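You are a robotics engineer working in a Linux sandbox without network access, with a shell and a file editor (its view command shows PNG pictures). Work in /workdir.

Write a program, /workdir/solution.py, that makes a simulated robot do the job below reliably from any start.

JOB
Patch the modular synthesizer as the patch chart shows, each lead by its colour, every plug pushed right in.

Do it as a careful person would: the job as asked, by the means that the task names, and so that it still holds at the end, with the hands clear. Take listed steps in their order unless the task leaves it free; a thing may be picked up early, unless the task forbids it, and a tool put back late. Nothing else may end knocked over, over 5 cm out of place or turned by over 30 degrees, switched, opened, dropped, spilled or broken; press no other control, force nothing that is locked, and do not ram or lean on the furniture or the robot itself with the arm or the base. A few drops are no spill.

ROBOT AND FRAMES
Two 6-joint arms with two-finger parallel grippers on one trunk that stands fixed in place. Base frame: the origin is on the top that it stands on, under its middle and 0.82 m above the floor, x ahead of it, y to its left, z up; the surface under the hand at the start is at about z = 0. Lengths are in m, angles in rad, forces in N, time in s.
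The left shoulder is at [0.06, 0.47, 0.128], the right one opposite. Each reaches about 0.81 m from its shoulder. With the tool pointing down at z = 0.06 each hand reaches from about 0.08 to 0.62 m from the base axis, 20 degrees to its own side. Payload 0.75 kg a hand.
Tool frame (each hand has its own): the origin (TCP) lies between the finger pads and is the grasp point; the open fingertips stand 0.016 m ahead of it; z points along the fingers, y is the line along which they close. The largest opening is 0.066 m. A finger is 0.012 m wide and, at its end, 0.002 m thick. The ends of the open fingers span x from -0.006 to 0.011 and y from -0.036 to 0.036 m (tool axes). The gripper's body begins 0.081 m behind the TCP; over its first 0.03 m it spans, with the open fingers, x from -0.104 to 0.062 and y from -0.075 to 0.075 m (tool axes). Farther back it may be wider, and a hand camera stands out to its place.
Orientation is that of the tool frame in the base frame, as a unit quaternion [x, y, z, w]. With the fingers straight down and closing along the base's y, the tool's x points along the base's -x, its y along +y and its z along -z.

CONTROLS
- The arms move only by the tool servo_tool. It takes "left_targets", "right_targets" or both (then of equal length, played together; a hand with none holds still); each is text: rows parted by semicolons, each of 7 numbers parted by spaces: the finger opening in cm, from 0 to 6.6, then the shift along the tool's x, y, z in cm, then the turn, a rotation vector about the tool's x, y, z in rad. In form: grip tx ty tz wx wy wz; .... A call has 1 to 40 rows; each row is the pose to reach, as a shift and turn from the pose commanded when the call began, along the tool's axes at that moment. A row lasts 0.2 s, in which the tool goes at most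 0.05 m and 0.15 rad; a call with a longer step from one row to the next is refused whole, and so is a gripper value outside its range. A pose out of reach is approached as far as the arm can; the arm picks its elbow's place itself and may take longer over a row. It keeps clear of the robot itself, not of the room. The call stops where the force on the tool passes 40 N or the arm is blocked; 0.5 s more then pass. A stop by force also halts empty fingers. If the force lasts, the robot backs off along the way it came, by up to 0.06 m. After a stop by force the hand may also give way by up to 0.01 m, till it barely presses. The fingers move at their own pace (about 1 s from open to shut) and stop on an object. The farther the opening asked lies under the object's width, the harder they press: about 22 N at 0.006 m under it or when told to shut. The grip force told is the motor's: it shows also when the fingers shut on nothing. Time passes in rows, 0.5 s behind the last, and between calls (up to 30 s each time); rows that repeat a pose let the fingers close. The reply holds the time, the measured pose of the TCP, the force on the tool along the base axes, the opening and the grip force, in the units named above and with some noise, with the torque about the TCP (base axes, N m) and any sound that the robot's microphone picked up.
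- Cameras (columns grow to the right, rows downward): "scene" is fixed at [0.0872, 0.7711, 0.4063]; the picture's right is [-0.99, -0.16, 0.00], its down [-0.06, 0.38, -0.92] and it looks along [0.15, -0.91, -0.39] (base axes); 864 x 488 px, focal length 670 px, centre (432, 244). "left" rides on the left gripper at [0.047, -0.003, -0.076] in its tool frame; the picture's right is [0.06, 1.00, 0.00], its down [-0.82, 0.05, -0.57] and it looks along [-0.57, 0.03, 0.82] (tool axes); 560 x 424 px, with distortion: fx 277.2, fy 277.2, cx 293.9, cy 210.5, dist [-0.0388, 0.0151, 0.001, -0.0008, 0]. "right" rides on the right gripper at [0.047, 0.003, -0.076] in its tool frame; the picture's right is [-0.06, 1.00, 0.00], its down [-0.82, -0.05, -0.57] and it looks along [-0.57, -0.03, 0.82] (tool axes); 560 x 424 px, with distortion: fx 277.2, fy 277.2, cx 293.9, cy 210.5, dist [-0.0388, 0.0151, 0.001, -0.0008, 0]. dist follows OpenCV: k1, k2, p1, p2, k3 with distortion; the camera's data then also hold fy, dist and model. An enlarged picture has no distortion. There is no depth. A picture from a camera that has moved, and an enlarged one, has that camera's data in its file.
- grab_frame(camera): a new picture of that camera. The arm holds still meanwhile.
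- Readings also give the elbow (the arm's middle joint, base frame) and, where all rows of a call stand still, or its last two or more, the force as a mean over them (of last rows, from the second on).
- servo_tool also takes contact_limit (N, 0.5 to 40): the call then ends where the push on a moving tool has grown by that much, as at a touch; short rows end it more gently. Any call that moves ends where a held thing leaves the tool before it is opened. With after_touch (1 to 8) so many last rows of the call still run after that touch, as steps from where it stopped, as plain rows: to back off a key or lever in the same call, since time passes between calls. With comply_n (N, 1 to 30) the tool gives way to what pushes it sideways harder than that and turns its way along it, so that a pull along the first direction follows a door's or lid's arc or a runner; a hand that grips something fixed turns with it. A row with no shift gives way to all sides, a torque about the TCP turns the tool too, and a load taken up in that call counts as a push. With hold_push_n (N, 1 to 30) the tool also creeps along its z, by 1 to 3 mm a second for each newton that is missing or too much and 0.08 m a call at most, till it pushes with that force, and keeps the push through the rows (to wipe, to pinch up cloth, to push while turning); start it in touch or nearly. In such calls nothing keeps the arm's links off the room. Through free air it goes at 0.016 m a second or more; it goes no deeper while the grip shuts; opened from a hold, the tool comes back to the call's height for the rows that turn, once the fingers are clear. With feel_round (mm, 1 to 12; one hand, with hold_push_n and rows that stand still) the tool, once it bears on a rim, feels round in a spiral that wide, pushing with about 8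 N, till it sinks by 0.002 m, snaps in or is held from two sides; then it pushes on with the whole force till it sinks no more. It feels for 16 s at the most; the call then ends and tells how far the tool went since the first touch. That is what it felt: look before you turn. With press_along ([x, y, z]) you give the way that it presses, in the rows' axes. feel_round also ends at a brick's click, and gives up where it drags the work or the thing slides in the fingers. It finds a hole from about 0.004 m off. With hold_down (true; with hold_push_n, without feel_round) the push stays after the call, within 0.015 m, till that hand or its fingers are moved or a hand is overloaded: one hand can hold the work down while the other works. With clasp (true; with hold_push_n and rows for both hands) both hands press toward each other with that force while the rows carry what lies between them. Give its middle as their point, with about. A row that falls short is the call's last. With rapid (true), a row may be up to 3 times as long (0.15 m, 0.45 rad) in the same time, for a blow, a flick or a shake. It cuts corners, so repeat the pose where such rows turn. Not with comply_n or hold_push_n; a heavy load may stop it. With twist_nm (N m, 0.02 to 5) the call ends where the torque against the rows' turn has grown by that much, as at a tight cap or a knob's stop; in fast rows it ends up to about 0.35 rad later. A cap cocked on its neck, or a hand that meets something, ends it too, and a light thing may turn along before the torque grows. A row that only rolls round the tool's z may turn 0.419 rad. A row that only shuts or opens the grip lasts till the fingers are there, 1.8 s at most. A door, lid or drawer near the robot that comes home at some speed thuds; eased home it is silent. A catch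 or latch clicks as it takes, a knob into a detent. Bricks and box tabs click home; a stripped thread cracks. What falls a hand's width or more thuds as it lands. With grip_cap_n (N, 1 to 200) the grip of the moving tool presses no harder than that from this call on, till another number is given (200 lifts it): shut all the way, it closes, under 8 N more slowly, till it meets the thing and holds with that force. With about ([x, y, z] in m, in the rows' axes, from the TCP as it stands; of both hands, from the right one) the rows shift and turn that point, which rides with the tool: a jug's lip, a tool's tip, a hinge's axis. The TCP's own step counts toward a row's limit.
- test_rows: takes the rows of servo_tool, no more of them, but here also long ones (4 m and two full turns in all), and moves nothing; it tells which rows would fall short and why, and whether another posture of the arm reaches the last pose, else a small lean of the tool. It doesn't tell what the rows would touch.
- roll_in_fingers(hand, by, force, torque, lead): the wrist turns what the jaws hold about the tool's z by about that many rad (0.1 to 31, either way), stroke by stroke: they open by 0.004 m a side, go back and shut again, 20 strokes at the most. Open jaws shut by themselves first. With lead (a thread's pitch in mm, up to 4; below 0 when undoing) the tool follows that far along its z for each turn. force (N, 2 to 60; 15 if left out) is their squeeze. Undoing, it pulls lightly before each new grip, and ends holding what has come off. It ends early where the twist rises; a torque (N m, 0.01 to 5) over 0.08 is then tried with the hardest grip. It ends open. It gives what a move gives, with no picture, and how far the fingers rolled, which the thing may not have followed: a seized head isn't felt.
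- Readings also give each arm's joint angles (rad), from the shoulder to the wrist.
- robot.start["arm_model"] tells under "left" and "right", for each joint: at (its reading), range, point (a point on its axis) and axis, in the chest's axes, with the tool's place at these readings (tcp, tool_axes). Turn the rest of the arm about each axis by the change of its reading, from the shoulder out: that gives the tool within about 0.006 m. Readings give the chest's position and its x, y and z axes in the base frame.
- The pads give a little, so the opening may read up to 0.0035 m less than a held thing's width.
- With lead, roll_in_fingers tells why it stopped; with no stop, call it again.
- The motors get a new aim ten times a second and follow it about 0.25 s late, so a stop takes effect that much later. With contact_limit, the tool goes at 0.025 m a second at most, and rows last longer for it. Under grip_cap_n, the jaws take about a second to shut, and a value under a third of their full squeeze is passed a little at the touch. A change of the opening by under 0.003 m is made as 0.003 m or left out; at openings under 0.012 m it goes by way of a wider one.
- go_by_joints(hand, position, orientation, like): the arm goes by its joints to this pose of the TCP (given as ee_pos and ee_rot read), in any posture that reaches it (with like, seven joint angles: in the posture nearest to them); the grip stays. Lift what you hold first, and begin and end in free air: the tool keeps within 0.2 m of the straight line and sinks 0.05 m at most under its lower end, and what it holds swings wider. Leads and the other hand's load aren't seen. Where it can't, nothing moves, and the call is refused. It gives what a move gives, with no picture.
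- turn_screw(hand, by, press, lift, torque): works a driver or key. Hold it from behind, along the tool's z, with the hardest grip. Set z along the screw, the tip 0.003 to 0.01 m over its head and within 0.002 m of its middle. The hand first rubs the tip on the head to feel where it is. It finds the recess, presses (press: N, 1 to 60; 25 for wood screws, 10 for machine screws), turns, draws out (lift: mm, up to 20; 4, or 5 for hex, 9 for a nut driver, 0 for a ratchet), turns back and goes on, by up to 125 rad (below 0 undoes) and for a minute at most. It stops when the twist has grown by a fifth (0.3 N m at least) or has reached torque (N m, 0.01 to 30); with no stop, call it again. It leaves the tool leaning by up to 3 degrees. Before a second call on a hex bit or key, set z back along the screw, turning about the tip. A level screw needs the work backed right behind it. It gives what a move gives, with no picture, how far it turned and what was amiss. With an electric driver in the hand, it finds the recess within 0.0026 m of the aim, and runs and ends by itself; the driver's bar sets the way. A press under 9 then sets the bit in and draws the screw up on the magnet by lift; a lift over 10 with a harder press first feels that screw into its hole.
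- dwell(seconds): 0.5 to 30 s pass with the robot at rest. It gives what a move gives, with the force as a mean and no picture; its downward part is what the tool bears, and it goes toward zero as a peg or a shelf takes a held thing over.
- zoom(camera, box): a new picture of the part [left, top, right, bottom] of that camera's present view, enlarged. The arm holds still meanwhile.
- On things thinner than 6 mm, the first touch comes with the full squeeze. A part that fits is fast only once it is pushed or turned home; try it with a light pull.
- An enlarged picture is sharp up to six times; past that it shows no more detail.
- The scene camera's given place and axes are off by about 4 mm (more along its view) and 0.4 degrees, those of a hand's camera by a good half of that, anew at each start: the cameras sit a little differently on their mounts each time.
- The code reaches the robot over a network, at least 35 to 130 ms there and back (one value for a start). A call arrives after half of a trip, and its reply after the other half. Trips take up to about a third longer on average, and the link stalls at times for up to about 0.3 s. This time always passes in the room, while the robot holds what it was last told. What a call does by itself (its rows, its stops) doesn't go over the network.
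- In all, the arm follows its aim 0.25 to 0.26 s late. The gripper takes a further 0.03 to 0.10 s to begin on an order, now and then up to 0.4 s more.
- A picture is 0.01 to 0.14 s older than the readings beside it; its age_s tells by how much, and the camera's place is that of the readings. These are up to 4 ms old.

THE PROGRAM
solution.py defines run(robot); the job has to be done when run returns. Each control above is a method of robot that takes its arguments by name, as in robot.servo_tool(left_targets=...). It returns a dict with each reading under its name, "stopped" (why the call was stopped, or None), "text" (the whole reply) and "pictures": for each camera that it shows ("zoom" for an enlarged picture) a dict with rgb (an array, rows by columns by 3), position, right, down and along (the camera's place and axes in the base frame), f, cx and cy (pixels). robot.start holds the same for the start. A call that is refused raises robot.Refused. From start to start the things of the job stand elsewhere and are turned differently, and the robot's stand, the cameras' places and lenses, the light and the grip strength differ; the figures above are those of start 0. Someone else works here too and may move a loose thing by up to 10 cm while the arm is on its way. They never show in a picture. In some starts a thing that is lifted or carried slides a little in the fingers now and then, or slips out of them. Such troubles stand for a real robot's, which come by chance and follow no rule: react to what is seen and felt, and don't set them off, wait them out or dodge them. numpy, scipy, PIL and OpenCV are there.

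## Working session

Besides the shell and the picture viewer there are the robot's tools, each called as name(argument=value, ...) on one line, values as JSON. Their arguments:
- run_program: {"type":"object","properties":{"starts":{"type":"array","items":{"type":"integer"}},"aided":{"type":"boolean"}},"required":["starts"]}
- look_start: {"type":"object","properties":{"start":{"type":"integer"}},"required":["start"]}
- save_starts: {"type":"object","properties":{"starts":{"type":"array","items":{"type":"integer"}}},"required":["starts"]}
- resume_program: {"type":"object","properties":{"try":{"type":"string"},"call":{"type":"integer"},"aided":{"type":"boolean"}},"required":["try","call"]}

Start 0 reads:
t: 0.0
left_ee_pos: [0.2645, 0.1191, 0.2889]
left_ee_rot: [0.001, 1.0, 0.005, -0.003]
left_contact_force: [0.9, -0.5, -0.7]
left_moment: [0.02, -0.02, -0.04]
left_width: 0.066
left_grasp_force: 0.0
left_joint angles: [1.044, 0.204, 0.0, 1.1, 0.0, 1.85, 1.042]
left_elbow: [0.1198, 0.367, 0.4099]
right_ee_pos: [0.3251, -0.1403, 0.2374]
right_ee_rot: [0.0, 1.0, -0.005, -0.003]
right_contact_force: [-0.3, -0.9, 0.2]
right_moment: [-0.03, 0.01, -0.01]
right_width: 0.066
right_grasp_force: 0.1
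right_joint angles: [0.894, 0.234, 0.0, 1.234, 0.0, 1.688, 0.892]
right_elbow: [0.14, -0.3709, 0.406]
chest position: [-0.0, 0.0001, 0.128]
chest axes: [[1.0, 0.0, 0.0], [0.0, 1.0, 0.0], [0.0, 0.0, 1.0]]
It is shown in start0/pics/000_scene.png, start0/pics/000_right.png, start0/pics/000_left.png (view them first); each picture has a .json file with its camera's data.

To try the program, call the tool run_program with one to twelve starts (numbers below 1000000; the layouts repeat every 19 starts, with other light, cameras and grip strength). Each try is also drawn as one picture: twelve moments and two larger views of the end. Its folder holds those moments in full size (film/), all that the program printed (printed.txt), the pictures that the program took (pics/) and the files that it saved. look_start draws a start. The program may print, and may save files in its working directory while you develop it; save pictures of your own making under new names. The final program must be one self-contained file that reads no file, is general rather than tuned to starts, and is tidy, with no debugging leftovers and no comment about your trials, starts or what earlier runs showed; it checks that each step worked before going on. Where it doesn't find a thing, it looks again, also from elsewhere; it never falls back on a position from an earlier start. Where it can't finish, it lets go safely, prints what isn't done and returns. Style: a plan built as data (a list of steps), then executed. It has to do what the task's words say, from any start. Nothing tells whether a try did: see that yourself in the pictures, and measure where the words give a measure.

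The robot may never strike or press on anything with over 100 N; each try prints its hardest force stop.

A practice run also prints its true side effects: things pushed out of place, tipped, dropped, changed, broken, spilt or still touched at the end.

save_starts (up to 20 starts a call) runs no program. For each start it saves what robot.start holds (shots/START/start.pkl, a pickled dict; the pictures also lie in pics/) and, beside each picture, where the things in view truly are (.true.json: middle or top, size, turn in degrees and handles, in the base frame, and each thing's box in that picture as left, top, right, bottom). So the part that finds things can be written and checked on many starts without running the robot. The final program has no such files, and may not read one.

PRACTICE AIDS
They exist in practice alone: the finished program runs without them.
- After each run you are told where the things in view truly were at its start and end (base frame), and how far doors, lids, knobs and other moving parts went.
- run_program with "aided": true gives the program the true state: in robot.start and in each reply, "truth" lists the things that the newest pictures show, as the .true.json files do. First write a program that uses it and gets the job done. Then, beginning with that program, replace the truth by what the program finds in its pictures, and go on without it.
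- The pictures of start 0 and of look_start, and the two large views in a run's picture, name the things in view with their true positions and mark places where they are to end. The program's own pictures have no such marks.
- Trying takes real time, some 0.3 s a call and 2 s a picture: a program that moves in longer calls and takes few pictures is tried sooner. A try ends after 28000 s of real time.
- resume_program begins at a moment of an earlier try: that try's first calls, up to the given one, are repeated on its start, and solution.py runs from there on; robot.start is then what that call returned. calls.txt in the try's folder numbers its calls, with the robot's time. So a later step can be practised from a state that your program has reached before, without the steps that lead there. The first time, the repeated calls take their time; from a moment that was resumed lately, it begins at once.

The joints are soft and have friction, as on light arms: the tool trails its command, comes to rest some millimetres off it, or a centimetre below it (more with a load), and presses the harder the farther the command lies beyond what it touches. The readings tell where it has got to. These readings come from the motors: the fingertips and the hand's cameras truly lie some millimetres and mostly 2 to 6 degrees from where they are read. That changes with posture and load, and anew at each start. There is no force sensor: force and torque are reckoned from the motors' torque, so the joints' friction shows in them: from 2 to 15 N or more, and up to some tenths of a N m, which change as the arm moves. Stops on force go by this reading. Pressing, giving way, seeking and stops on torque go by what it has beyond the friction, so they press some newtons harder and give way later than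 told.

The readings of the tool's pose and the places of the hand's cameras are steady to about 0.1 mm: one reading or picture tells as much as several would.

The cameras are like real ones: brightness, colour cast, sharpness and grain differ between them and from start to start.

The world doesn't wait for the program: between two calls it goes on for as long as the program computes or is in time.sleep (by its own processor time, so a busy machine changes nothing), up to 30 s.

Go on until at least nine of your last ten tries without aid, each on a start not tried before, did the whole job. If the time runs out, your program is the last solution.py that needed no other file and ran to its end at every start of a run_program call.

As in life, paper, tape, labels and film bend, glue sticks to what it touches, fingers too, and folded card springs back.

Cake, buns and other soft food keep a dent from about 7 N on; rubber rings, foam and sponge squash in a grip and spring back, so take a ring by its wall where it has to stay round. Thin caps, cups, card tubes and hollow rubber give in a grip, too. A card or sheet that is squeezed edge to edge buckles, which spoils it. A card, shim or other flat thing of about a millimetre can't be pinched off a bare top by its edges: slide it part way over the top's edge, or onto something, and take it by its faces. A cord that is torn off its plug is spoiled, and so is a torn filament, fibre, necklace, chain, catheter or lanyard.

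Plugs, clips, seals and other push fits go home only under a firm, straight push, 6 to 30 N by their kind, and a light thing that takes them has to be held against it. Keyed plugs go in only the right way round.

```bash
cd /workdir; ls -laR . | head -50; cat start0/pics/*.json; nproc; free -g; python3 -c "import cv2, scipy, numpy; print(cv2.__version__, scipy.__version__, numpy.__version__)"; pip list 2>/dev/null
```

```text
.:
total 16
drwxr-xr-x  4 agent agent 4096 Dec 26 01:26 .
drwxr-xr-x 22 root  root  4096 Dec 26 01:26 ..
drwxr-xr-x  2 agent agent 4096 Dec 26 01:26 pics
drwxr-xr-x  3 agent agent 4096 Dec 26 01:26 start0

./pics:
total 8
drwxr-xr-x 2 agent agent 4096 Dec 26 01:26 .
drwxr-xr-x 4 agent agent 4096 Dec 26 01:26 ..

./start0:
total 12
drwxr-xr-x 3 agent agent 4096 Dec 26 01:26 .
drwxr-xr-x 4 agent agent 4096 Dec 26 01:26 ..
drwxr-xr-x 2 agent agent 4096 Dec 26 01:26 pics

./start0/pics:
total 1280
drwxr-xr-x 2 agent agent   4096 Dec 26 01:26 .
drwxr-xr-x 3 agent agent   4096 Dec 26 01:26 ..
-rw-r--r-- 1 agent agent    276 Jan  1  1970 000_left.json
-rw-r--r-- 1 agent agent 274884 Jan  1  1970 000_left.png
-rw-r--r-- 1 agent agent    277 Jan  1  1970 000_right.json
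-rw-r--r-- 1 agent agent 322548 Jan  1  1970 000_right.png
-rw-r--r-- 1 agent agent    199 Jan  1  1970 000_scene.json
-rw-r--r-- 1 agent agent 685886 Jan  1  1970 000_scene.png
{"position": [0.2178, 0.1154, 0.3655], "right": [-0.0611, 0.9981, 0.0098], "down": [0.8194, 0.0445, 0.5715], "along": [0.5699, 0.0429, -0.8206], "f": 277.2, "cx": 293.9, "cy": 210.5, "fy": 277.2, "dist": [-0.0388, 0.0151, 0.001, -0.0008, 0], "model": "radial", "age_s": 0.031}{"position": [0.278, -0.1366, 0.313], "right": [0.0567, 0.9983, -0.0113], "down": [0.8208, -0.0402, 0.5698], "along": [0.5683, -0.0415, -0.8218], "f": 277.2, "cx": 293.9, "cy": 210.5, "fy": 277.2, "dist": [-0.0388, 0.0151, 0.001, -0.0008, 0], "model": "radial", "age_s": 0.038}{"position": [0.0872, 0.7711, 0.4063], "right": [-0.9868, -0.1622, 0.0], "down": [-0.0632, 0.3847, -0.9209], "along": [0.1494, -0.9087, -0.3898], "f": 670.4, "cx": 432.0, "cy": 244.0, "age_s": 0.023}2
               total        used        free      shared  buff/cache   available
Mem:               3           0           3           0           0           3
Swap:              0           0           0
4.12.0 1.16.1 2.3.5
```

View /workdir/start0/pics/000_scene.png

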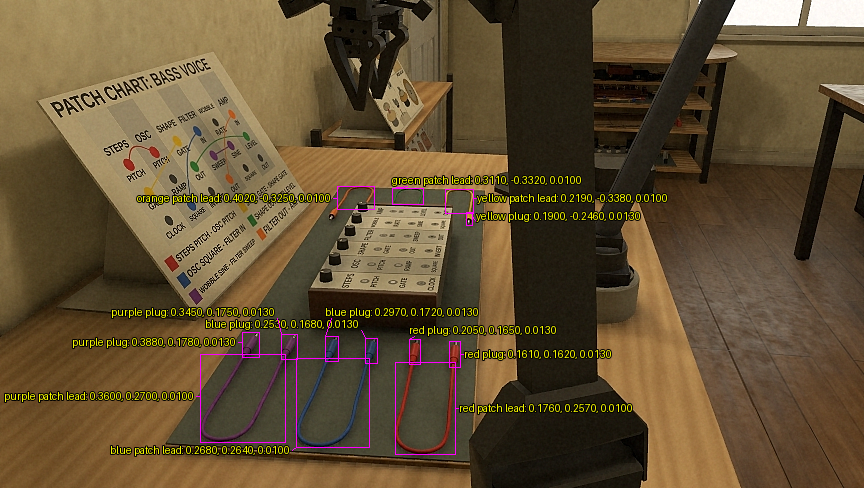

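View /workdir/start0/pics/000_left.png

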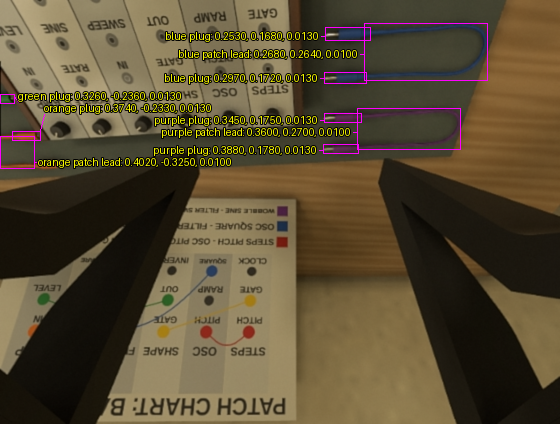

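View /workdir/start0/pics/000_right.png

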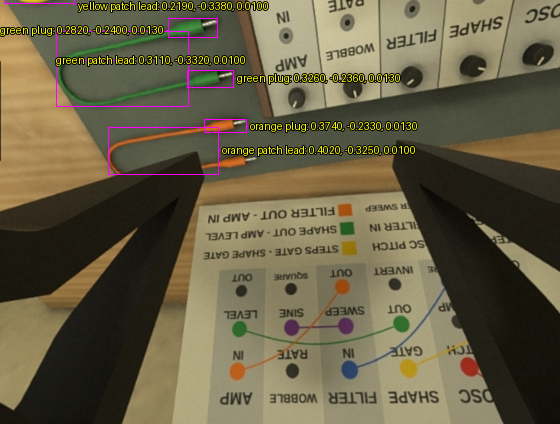

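save_starts(starts=[0,1,2,3,4,5,6,7,8,9,10,11,12,13,14,15,16,17,18])

```text
shots/0: start.pkl, pics/000_scene.true.json, pics/000_right.true.json, pics/000_left.true.json
shots/1: start.pkl, pics/000_scene.true.json, pics/000_right.true.json, pics/000_left.true.json
shots/2: start.pkl, pics/000_scene.true.json, pics/000_right.true.json, pics/000_left.true.json
shots/3: start.pkl, pics/000_scene.true.json, pics/000_right.true.json, pics/000_left.true.json
shots/4: start.pkl, pics/000_scene.true.json, pics/000_right.true.json, pics/000_left.true.json
shots/5: start.pkl, pics/000_scene.true.json, pics/000_right.true.json, pics/000_left.true.json
shots/6: start.pkl, pics/000_scene.true.json, pics/000_right.true.json, pics/000_left.true.json
shots/7: start.pkl, pics/000_scene.true.json, pics/000_right.true.json, pics/000_left.true.json
shots/8: start.pkl, pics/000_scene.true.json, pics/000_right.true.json, pics/000_left.true.json
shots/9: start.pkl, pics/000_scene.true.json, pics/000_right.true.json, pics/000_left.true.json
shots/10: start.pkl, pics/000_scene.true.json, pics/000_right.true.json, pics/000_left.true.json
shots/11: start.pkl, pics/000_scene.true.json, pics/000_right.true.json, pics/000_left.true.json
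shots/12: start.pkl, pics/000_scene.true.json, pics/000_right.true.json, pics/000_left.true.json
shots/13: start.pkl, pics/000_scene.true.json, pics/000_right.true.json, pics/000_left.true.json
shots/14: start.pkl, pics/000_scene.true.json, pics/000_right.true.json, pics/000_left.true.json
shots/15: start.pkl, pics/000_scene.true.json, pics/000_right.true.json, pics/000_left.true.json
shots/16: start.pkl, pics/000_scene.true.json, pics/000_right.true.json, pics/000_left.true.json
shots/17: start.pkl, pics/000_scene.true.json, pics/000_right.true.json, pics/000_left.true.json
shots/18: start.pkl, pics/000_scene.true.json, pics/000_right.true.json, pics/000_left.true.json
```

look_start(start=1)

```text
t: 0.0
left_ee_pos: [0.3293, 0.1306, 0.262]
left_ee_rot: [0.001, 1.0, 0.005, -0.004]
left_contact_force: [0.2, 0.5, 0.1]
left_moment: [0.01, 0.01, -0.03]
left_width: 0.066
left_grasp_force: 0.1
left_joint angles: [0.901, 0.29, 0.0, 1.07, 0.0, 1.796, 0.899]
left_elbow: [0.149, 0.3581, 0.399]
right_ee_pos: [0.3263, -0.1377, 0.2376]
right_ee_rot: [-0.001, 1.0, -0.004, -0.003]
right_contact_force: [1.9, 0.4, -0.2]
right_moment: [0.01, -0.02, 0.0]
right_width: 0.066
right_grasp_force: 0.1
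right_joint angles: [0.895, 0.243, 0.0, 1.22, 0.0, 1.691, 0.894]
right_elbow: [0.1412, -0.369, 0.4051]
chest position: [0.0, 0.0001, 0.1279]
chest axes: [[1.0, 0.0, 0.0], [0.0, 1.0, 0.0], [0.0, 0.0, 1.0]]
pictures: runs/002_start1/pics/000_scene.png, runs/002_start1/pics/000_right.png, runs/002_start1/pics/000_left.png
```

```bash
cd /workdir; ls -R shots/0; cat shots/0/pics/000_scene.true.json; echo; cat shots/0/pics/000_left.true.json; echo; python3 -c "
import pickle
s=pickle.load(open('shots/0/start.pkl','rb'))
for k,v in s.items():
    if k=='pictures':
        for c,p in v.items(): print(c,{a:(b if a!='rgb' else b.shape) for a,b in p.items()})
    else: print(k,repr(v))
"
```

```text
shots/0:
pics
start.pkl

shots/0/pics:
000_left.json
000_left.png
000_left.true.json
000_right.json
000_right.png
000_right.true.json
000_scene.json
000_scene.png
000_scene.true.json
{"time_s": 0.0, "things": [{"name": "red patch lead", "centre": [0.176, 0.257, 0.01], "corners": [[0.158, 0.315, 0.01], [0.159, 0.183, 0.013], [0.203, 0.186, 0.013], [0.189, 0.314, 0.01]], "top_z": 0.013, "box": [395, 362, 455, 454]}, {"name": "red plug", "centre": [0.161, 0.162, 0.013], "size": [0.01, 0.01, 0.047], "yaw": 98.0, "tilt": 90, "foot_top_z": [0.008, 0.018], "box": [449, 341, 460, 367]}, {"name": "red plug", "centre": [0.205, 0.165, 0.013], "size": [0.01, 0.01, 0.047], "yaw": 59.0, "tilt": 90, "foot_top_z": [0.008, 0.018], "box": [409, 339, 420, 364]}, {"name": "yellow patch lead", "centre": [0.219, -0.338, 0.01], "corners": [[0.192, -0.268, 0.013], [0.206, -0.394, 0.01], [0.24, -0.393, 0.01], [0.236, -0.264, 0.013]], "top_z": 0.013, "box": [445, 189, 473, 213]}, {"name": "yellow plug", "centre": [0.19, -0.246, 0.013], "size": [0.01, 0.01, 0.047], "yaw": 110.0, "tilt": 90, "foot_top_z": [0.008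, 0.018], "box": [466, 212, 472, 225]}, {"name": "blue patch lead", "centre": [0.268, 0.264, 0.01], "corners": [[0.248, 0.317, 0.01], [0.251, 0.19, 0.013], [0.295, 0.193, 0.013], [0.281, 0.32, 0.01]], "top_z": 0.013, "box": [296, 358, 369, 447]}, {"name": "blue plug", "centre": [0.253, 0.168, 0.013], "size": [0.01, 0.01, 0.047], "yaw": 153.0, "tilt": 90, "foot_top_z": [0.008, 0.018], "box": [365, 338, 377, 363]}, {"name": "blue plug", "centre": [0.297, 0.172, 0.013], "size": [0.01, 0.01, 0.047], "yaw": 52.0, "tilt": 90, "foot_top_z": [0.008, 0.018], "box": [325, 336, 338, 361]}, {"name": "green patch lead", "centre": [0.311, -0.332, 0.01], "corners": [[0.283, -0.261, 0.013], [0.298, -0.388, 0.01], [0.328, -0.388, 0.01], [0.327, -0.258, 0.013]], "top_z": 0.013, "box": [392, 188, 423, 204]}, {"name": "green plug", "centre": [0.282, -0.24, 0.013], "size": [0.01, 0.01, 0.047], "yaw": 100.0, "tilt": 90, "foot_top_z": [0.008, 0.018]}, {"name": "green plug", "centre": [0.326, -0.236, 0.013], "size": [0.01, 0.01, 0.047], "yaw": 106.0, "tilt": 90, "foot_top_z": [0.008, 0.018]}, {"name": "purple patch lead", "centre": [0.36, 0.27, 0.01], "corners": [[0.341, 0.328, 0.01], [0.343, 0.196, 0.013], [0.387, 0.2, 0.013], [0.369, 0.329, 0.01]], "top_z": 0.013, "box": [200, 354, 285, 442]}, {"name": "purple plug", "centre": [0.345, 0.175, 0.013], "size": [0.01, 0.01, 0.047], "yaw": 101.0, "tilt": 90, "foot_top_z": [0.008, 0.018], "box": [281, 334, 297, 359]}, {"name": "purple plug", "centre": [0.388, 0.178, 0.013], "size": [0.01, 0.01, 0.047], "yaw": 143.0, "tilt": 90, "foot_top_z": [0.008, 0.018], "box": [242, 332, 259, 357]}, {"name": "orange patch lead", "centre": [0.402, -0.325, 0.01], "corners": [[0.375, -0.254, 0.013], [0.39, -0.381, 0.01], [0.424, -0.38, 0.01], [0.419, -0.251, 0.013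]], "top_z": 0.013, "box": [337, 186, 374, 209]}, {"name": "orange plug", "centre": [0.374, -0.233, 0.013], "size": [0.01, 0.01, 0.047], "yaw": 110.0, "tilt": 90, "foot_top_z": [0.008, 0.018]}]}
{"time_s": 0.0, "things": [{"name": "red patch lead", "centre": [0.176, 0.257, 0.01], "corners": [[0.158, 0.315, 0.01], [0.159, 0.183, 0.013], [0.203, 0.186, 0.013], [0.189, 0.314, 0.01]], "top_z": 0.013}, {"name": "red plug", "centre": [0.161, 0.162, 0.013], "size": [0.01, 0.01, 0.047], "yaw": 98.0, "tilt": 90, "foot_top_z": [0.008, 0.018]}, {"name": "red plug", "centre": [0.205, 0.165, 0.013], "size": [0.01, 0.01, 0.047], "yaw": 59.0, "tilt": 90, "foot_top_z": [0.008, 0.018]}, {"name": "yellow patch lead", "centre": [0.219, -0.338, 0.01], "corners": [[0.192, -0.268, 0.013], [0.206, -0.394, 0.01], [0.24, -0.393, 0.01], [0.236, -0.264, 0.013]], "top_z": 0.013}, {"name": "yellow plug", "centre": [0.19, -0.246, 0.013], "size": [0.01, 0.01, 0.047], "yaw": 110.0, "tilt": 90, "foot_top_z": [0.008, 0.018]}, {"name": "blue patch lead", "centre": [0.268, 0.264, 0.01], "corners": [[0.248, 0.317, 0.01], [0.251, 0.19, 0.013], [0.295, 0.193, 0.013], [0.281, 0.32, 0.01]], "top_z": 0.013, "box": [364, 23, 487, 80]}, {"name": "blue plug", "centre": [0.253, 0.168, 0.013], "size": [0.01, 0.01, 0.047], "yaw": 153.0, "tilt": 90, "foot_top_z": [0.008, 0.018], "box": [325, 27, 370, 40]}, {"name": "blue plug", "centre": [0.297, 0.172, 0.013], "size": [0.01, 0.01, 0.047], "yaw": 52.0, "tilt": 90, "foot_top_z": [0.008, 0.018], "box": [324, 72, 366, 83]}, {"name": "green patch lead", "centre": [0.311, -0.332, 0.01], "corners": [[0.283, -0.261, 0.013], [0.298, -0.388, 0.01], [0.328, -0.388, 0.01], [0.327, -0.258, 0.013]], "top_z": 0.013}, {"name": "green plug", "centre": [0.282, -0.24, 0.013], "size": [0.01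, 0.01, 0.047], "yaw": 100.0, "tilt": 90, "foot_top_z": [0.008, 0.018]}, {"name": "green plug", "centre": [0.326, -0.236, 0.013], "size": [0.01, 0.01, 0.047], "yaw": 106.0, "tilt": 90, "foot_top_z": [0.008, 0.018], "box": [0, 94, 14, 103]}, {"name": "purple patch lead", "centre": [0.36, 0.27, 0.01], "corners": [[0.341, 0.328, 0.01], [0.343, 0.196, 0.013], [0.387, 0.2, 0.013], [0.369, 0.329, 0.01]], "top_z": 0.013, "box": [357, 108, 460, 149]}, {"name": "purple plug", "centre": [0.345, 0.175, 0.013], "size": [0.01, 0.01, 0.047], "yaw": 101.0, "tilt": 90, "foot_top_z": [0.008, 0.018], "box": [324, 113, 361, 122]}, {"name": "purple plug", "centre": [0.388, 0.178, 0.013], "size": [0.01, 0.01, 0.047], "yaw": 143.0, "tilt": 90, "foot_top_z": [0.008, 0.018], "box": [323, 144, 358, 153]}, {"name": "orange patch lead", "centre": [0.402, -0.325, 0.01], "corners": [[0.375, -0.254, 0.013], [0.39, -0.381, 0.01], [0.424, -0.38, 0.01], [0.419, -0.251, 0.013]], "top_z": 0.013, "box": [0, 136, 34, 168]}, {"name": "orange plug", "centre": [0.374, -0.233, 0.013], "size": [0.01, 0.01, 0.047], "yaw": 110.0, "tilt": 90, "foot_top_z": [0.008, 0.018], "box": [12, 131, 40, 140]}]}
stopped None
text 't: 0.0\nleft_ee_pos: [0.2645, 0.1191, 0.2889]\nleft_ee_rot: [0.001, 1.0, 0.005, -0.003]\nleft_contact_force: [0.9, -0.5, -0.7]\nleft_moment: [0.02, -0.02, -0.04]\nleft_width: 0.066\nleft_grasp_force: 0.0\nleft_joint angles: [1.044, 0.204, 0.0, 1.1, 0.0, 1.85, 1.042]\nleft_elbow: [0.1198, 0.367, 0.4099]\nright_ee_pos: [0.3251, -0.1403, 0.2374]\nright_ee_rot: [0.0, 1.0, -0.005, -0.003]\nright_contact_force: [-0.3, -0.9, 0.2]\nright_moment: [-0.03, 0.01, -0.01]\nright_width: 0.066\nright_grasp_force: 0.1\nright_joint angles: [0.894, 0.234, 0.0, 1.234, 0.0, 1.688, 0.892]\nright_elbow: [0.14, -0.3709, 0.406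]\nchest position: [-0.0, 0.0001, 0.128]\nchest axes: [[1.0, 0.0, 0.0], [0.0, 1.0, 0.0], [0.0, 0.0, 1.0]]'
t 0.0
left_ee_pos [0.2645, 0.1191, 0.2889]
left_ee_rot [0.001, 1.0, 0.005, -0.003]
left_contact_force [0.9, -0.5, -0.7]
left_moment [0.02, -0.02, -0.04]
left_width 0.066
left_grasp_force 0.0
left_joint angles [1.044, 0.204, 0.0, 1.1, 0.0, 1.85, 1.042]
left_elbow [0.1198, 0.367, 0.4099]
right_ee_pos [0.3251, -0.1403, 0.2374]
right_ee_rot [0.0, 1.0, -0.005, -0.003]
right_contact_force [-0.3, -0.9, 0.2]
right_moment [-0.03, 0.01, -0.01]
right_width 0.066
right_grasp_force 0.1
right_joint angles [0.894, 0.234, 0.0, 1.234, 0.0, 1.688, 0.892]
right_elbow [0.14, -0.3709, 0.406]
chest position [-0.0, 0.0001, 0.128]
chest axes [[1.0, 0.0, 0.0], [0.0, 1.0, 0.0], [0.0, 0.0, 1.0]]
scene {'position': array([0.0872, 0.7711, 0.4063]), 'right': array([-0.9868, -0.1622,  0.    ]), 'down': array([-0.0632,  0.3847, -0.9209]), 'along': array([ 0.1494, -0.9087, -0.3898]), 'f': 670.4, 'cx': 432.0, 'cy': 244.0, 'age_s': 0.023, 'rgb': (488, 864, 3)}
right {'position': array([ 0.278 , -0.1366,  0.313 ]), 'right': array([ 0.0567,  0.9983, -0.0113]), 'down': array([ 0.8208, -0.0402,  0.5698]), 'along': array([ 0.5683, -0.0415, -0.8218]), 'f': 277.2, 'cx': 293.9, 'cy': 210.5, 'fy': 277.2, 'dist': array([-0.0388,  0.0151,  0.001 , -0.0008,  0.    ]), 'model': 'radial', 'age_s': 0.038, 'rgb': (424, 560, 3)}
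left {'position': array([0.2178, 0.1154, 0.3655]), 'right': array([-0.0611,  0.9981,  0.0098]), 'down': array([0.8194, 0.0445, 0.5715]), 'along': array([ 0.5699,  0.0429, -0.8206]), 'f': 277.2, 'cx': 293.9, 'cy': 210.5, 'fy': 277.2, 'dist': array([-0.0388,  0.0151,  0.001 , -0.0008,  0.    ]), 'model': 'radial', 'age_s': 0.031, 'rgb': (424, 560, 3)}
arm_model {'left': {'at': [1.04283, 0.20438, 0.0, 1.09991, 0.0007, 1.84935, 1.04126], 'range': [[-3.05433, 3.05433], [-1.81514, 1.22173], [0.0, 0.0], [0.03491, 3.10669], [-3.05433, 3.05433], [-1.8326, 2.19911], [-3.05433, 3.05433]], 'point': [[0.06, 0.47, -0.048], [0.06, 0.47, 0.0], [0.06, 0.47, 0.0], [0.12, 0.367, 0.2817], [0.2172, 0.2004, 0.3344], [0.2658, 0.117, 0.3607], [0.2651, 0.1181, 0.256]], 'axis': [[0.0, 0.0, -1.0], [0.8639, 0.5037, 0.0], [0.0, 0.0, 0.0], [0.8639, 0.5037, 0.0], [-0.486, 0.8334, -0.2634], [0.8639, 0.5036, -0.0006], [0.0067, -0.0102, 0.9999]], 'slides': [False, False, False, False, False, False, False], 'tcp': [0.2646, 0.1191, 0.161], 'tool_axes': [[-1.0, 0.001, 0.0059], [0.001, 0.9999, 0.0101], [-0.0059, 0.0102, -0.9999]]}, 'right': {'at': [0.89326, 0.233, 0.0, 1.23465, 0.00017, 1.68704, 0.89186], 'range': [[-3.05433, 3.05433], [-1.81514, 1.22173], [0.0, 0.0], [0.03491, 3.10669], [-3.05433, 3.05433], [-1.8326, 2.19911], [-3.05433, 3.05433]], 'point': [[0.06, -0.47, -0.048], [0.06, -0.47, 0.0], [0.06, -0.47, 0.0], [0.1398, -0.3709, 0.2782], [0.2644, -0.2159, 0.2987], [0.3268, -0.1384, 0.309], [0.3259, -0.1394, 0.2043]], 'axis': [[0.0, 0.0, 1.0], [-0.7792, 0.6268, 0.0], [0.0, 0.0, 0.0], [-0.7792, 0.6268, 0.0], [0.6235, 0.775, 0.1029], [-0.7792, 0.6268, 0.0001], [-0.0083, -0.0101, -0.9999]], 'slides': [False, False, False, False, False, False, False], 'tcp': [0.3252, -0.1404, 0.1093], 'tool_axes': [[-1.0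, -0.0006, 0.0075], [-0.0007, 0.9999, -0.0101], [-0.0075, -0.0101, -0.9999]]}}
```

```bash
cd /workdir; mkdir -p tmp; python3 -c "
import pickle, numpy as np, cv2
from PIL import Image
ims=[pickle.load(open(f'shots/{i}/start.pkl','rb'))['pictures']['scene']['rgb'] for i in range(19)]
print([i.shape for i in ims])
for k in range(0,19,6):
    sub=ims[k:k+6]
    while len(sub)<6: sub.append(np.zeros_like(ims[0]))
    Image.fromarray(np.vstack([np.hstack(sub[j:j+2]) for j in (0,2,4)])).save(f'tmp/scenes{k}.png')
"
```

```text
[(488, 864, 3), (488, 864, 3), (488, 864, 3), (488, 864, 3), (488, 864, 3), (488, 864, 3), (488, 864, 3), (488, 864, 3), (488, 864, 3), (488, 864, 3), (488, 864, 3), (488, 864, 3), (488, 864, 3), (488, 864, 3), (488, 864, 3), (488, 864, 3), (488, 864, 3), (488, 864, 3), (488, 864, 3)]
```

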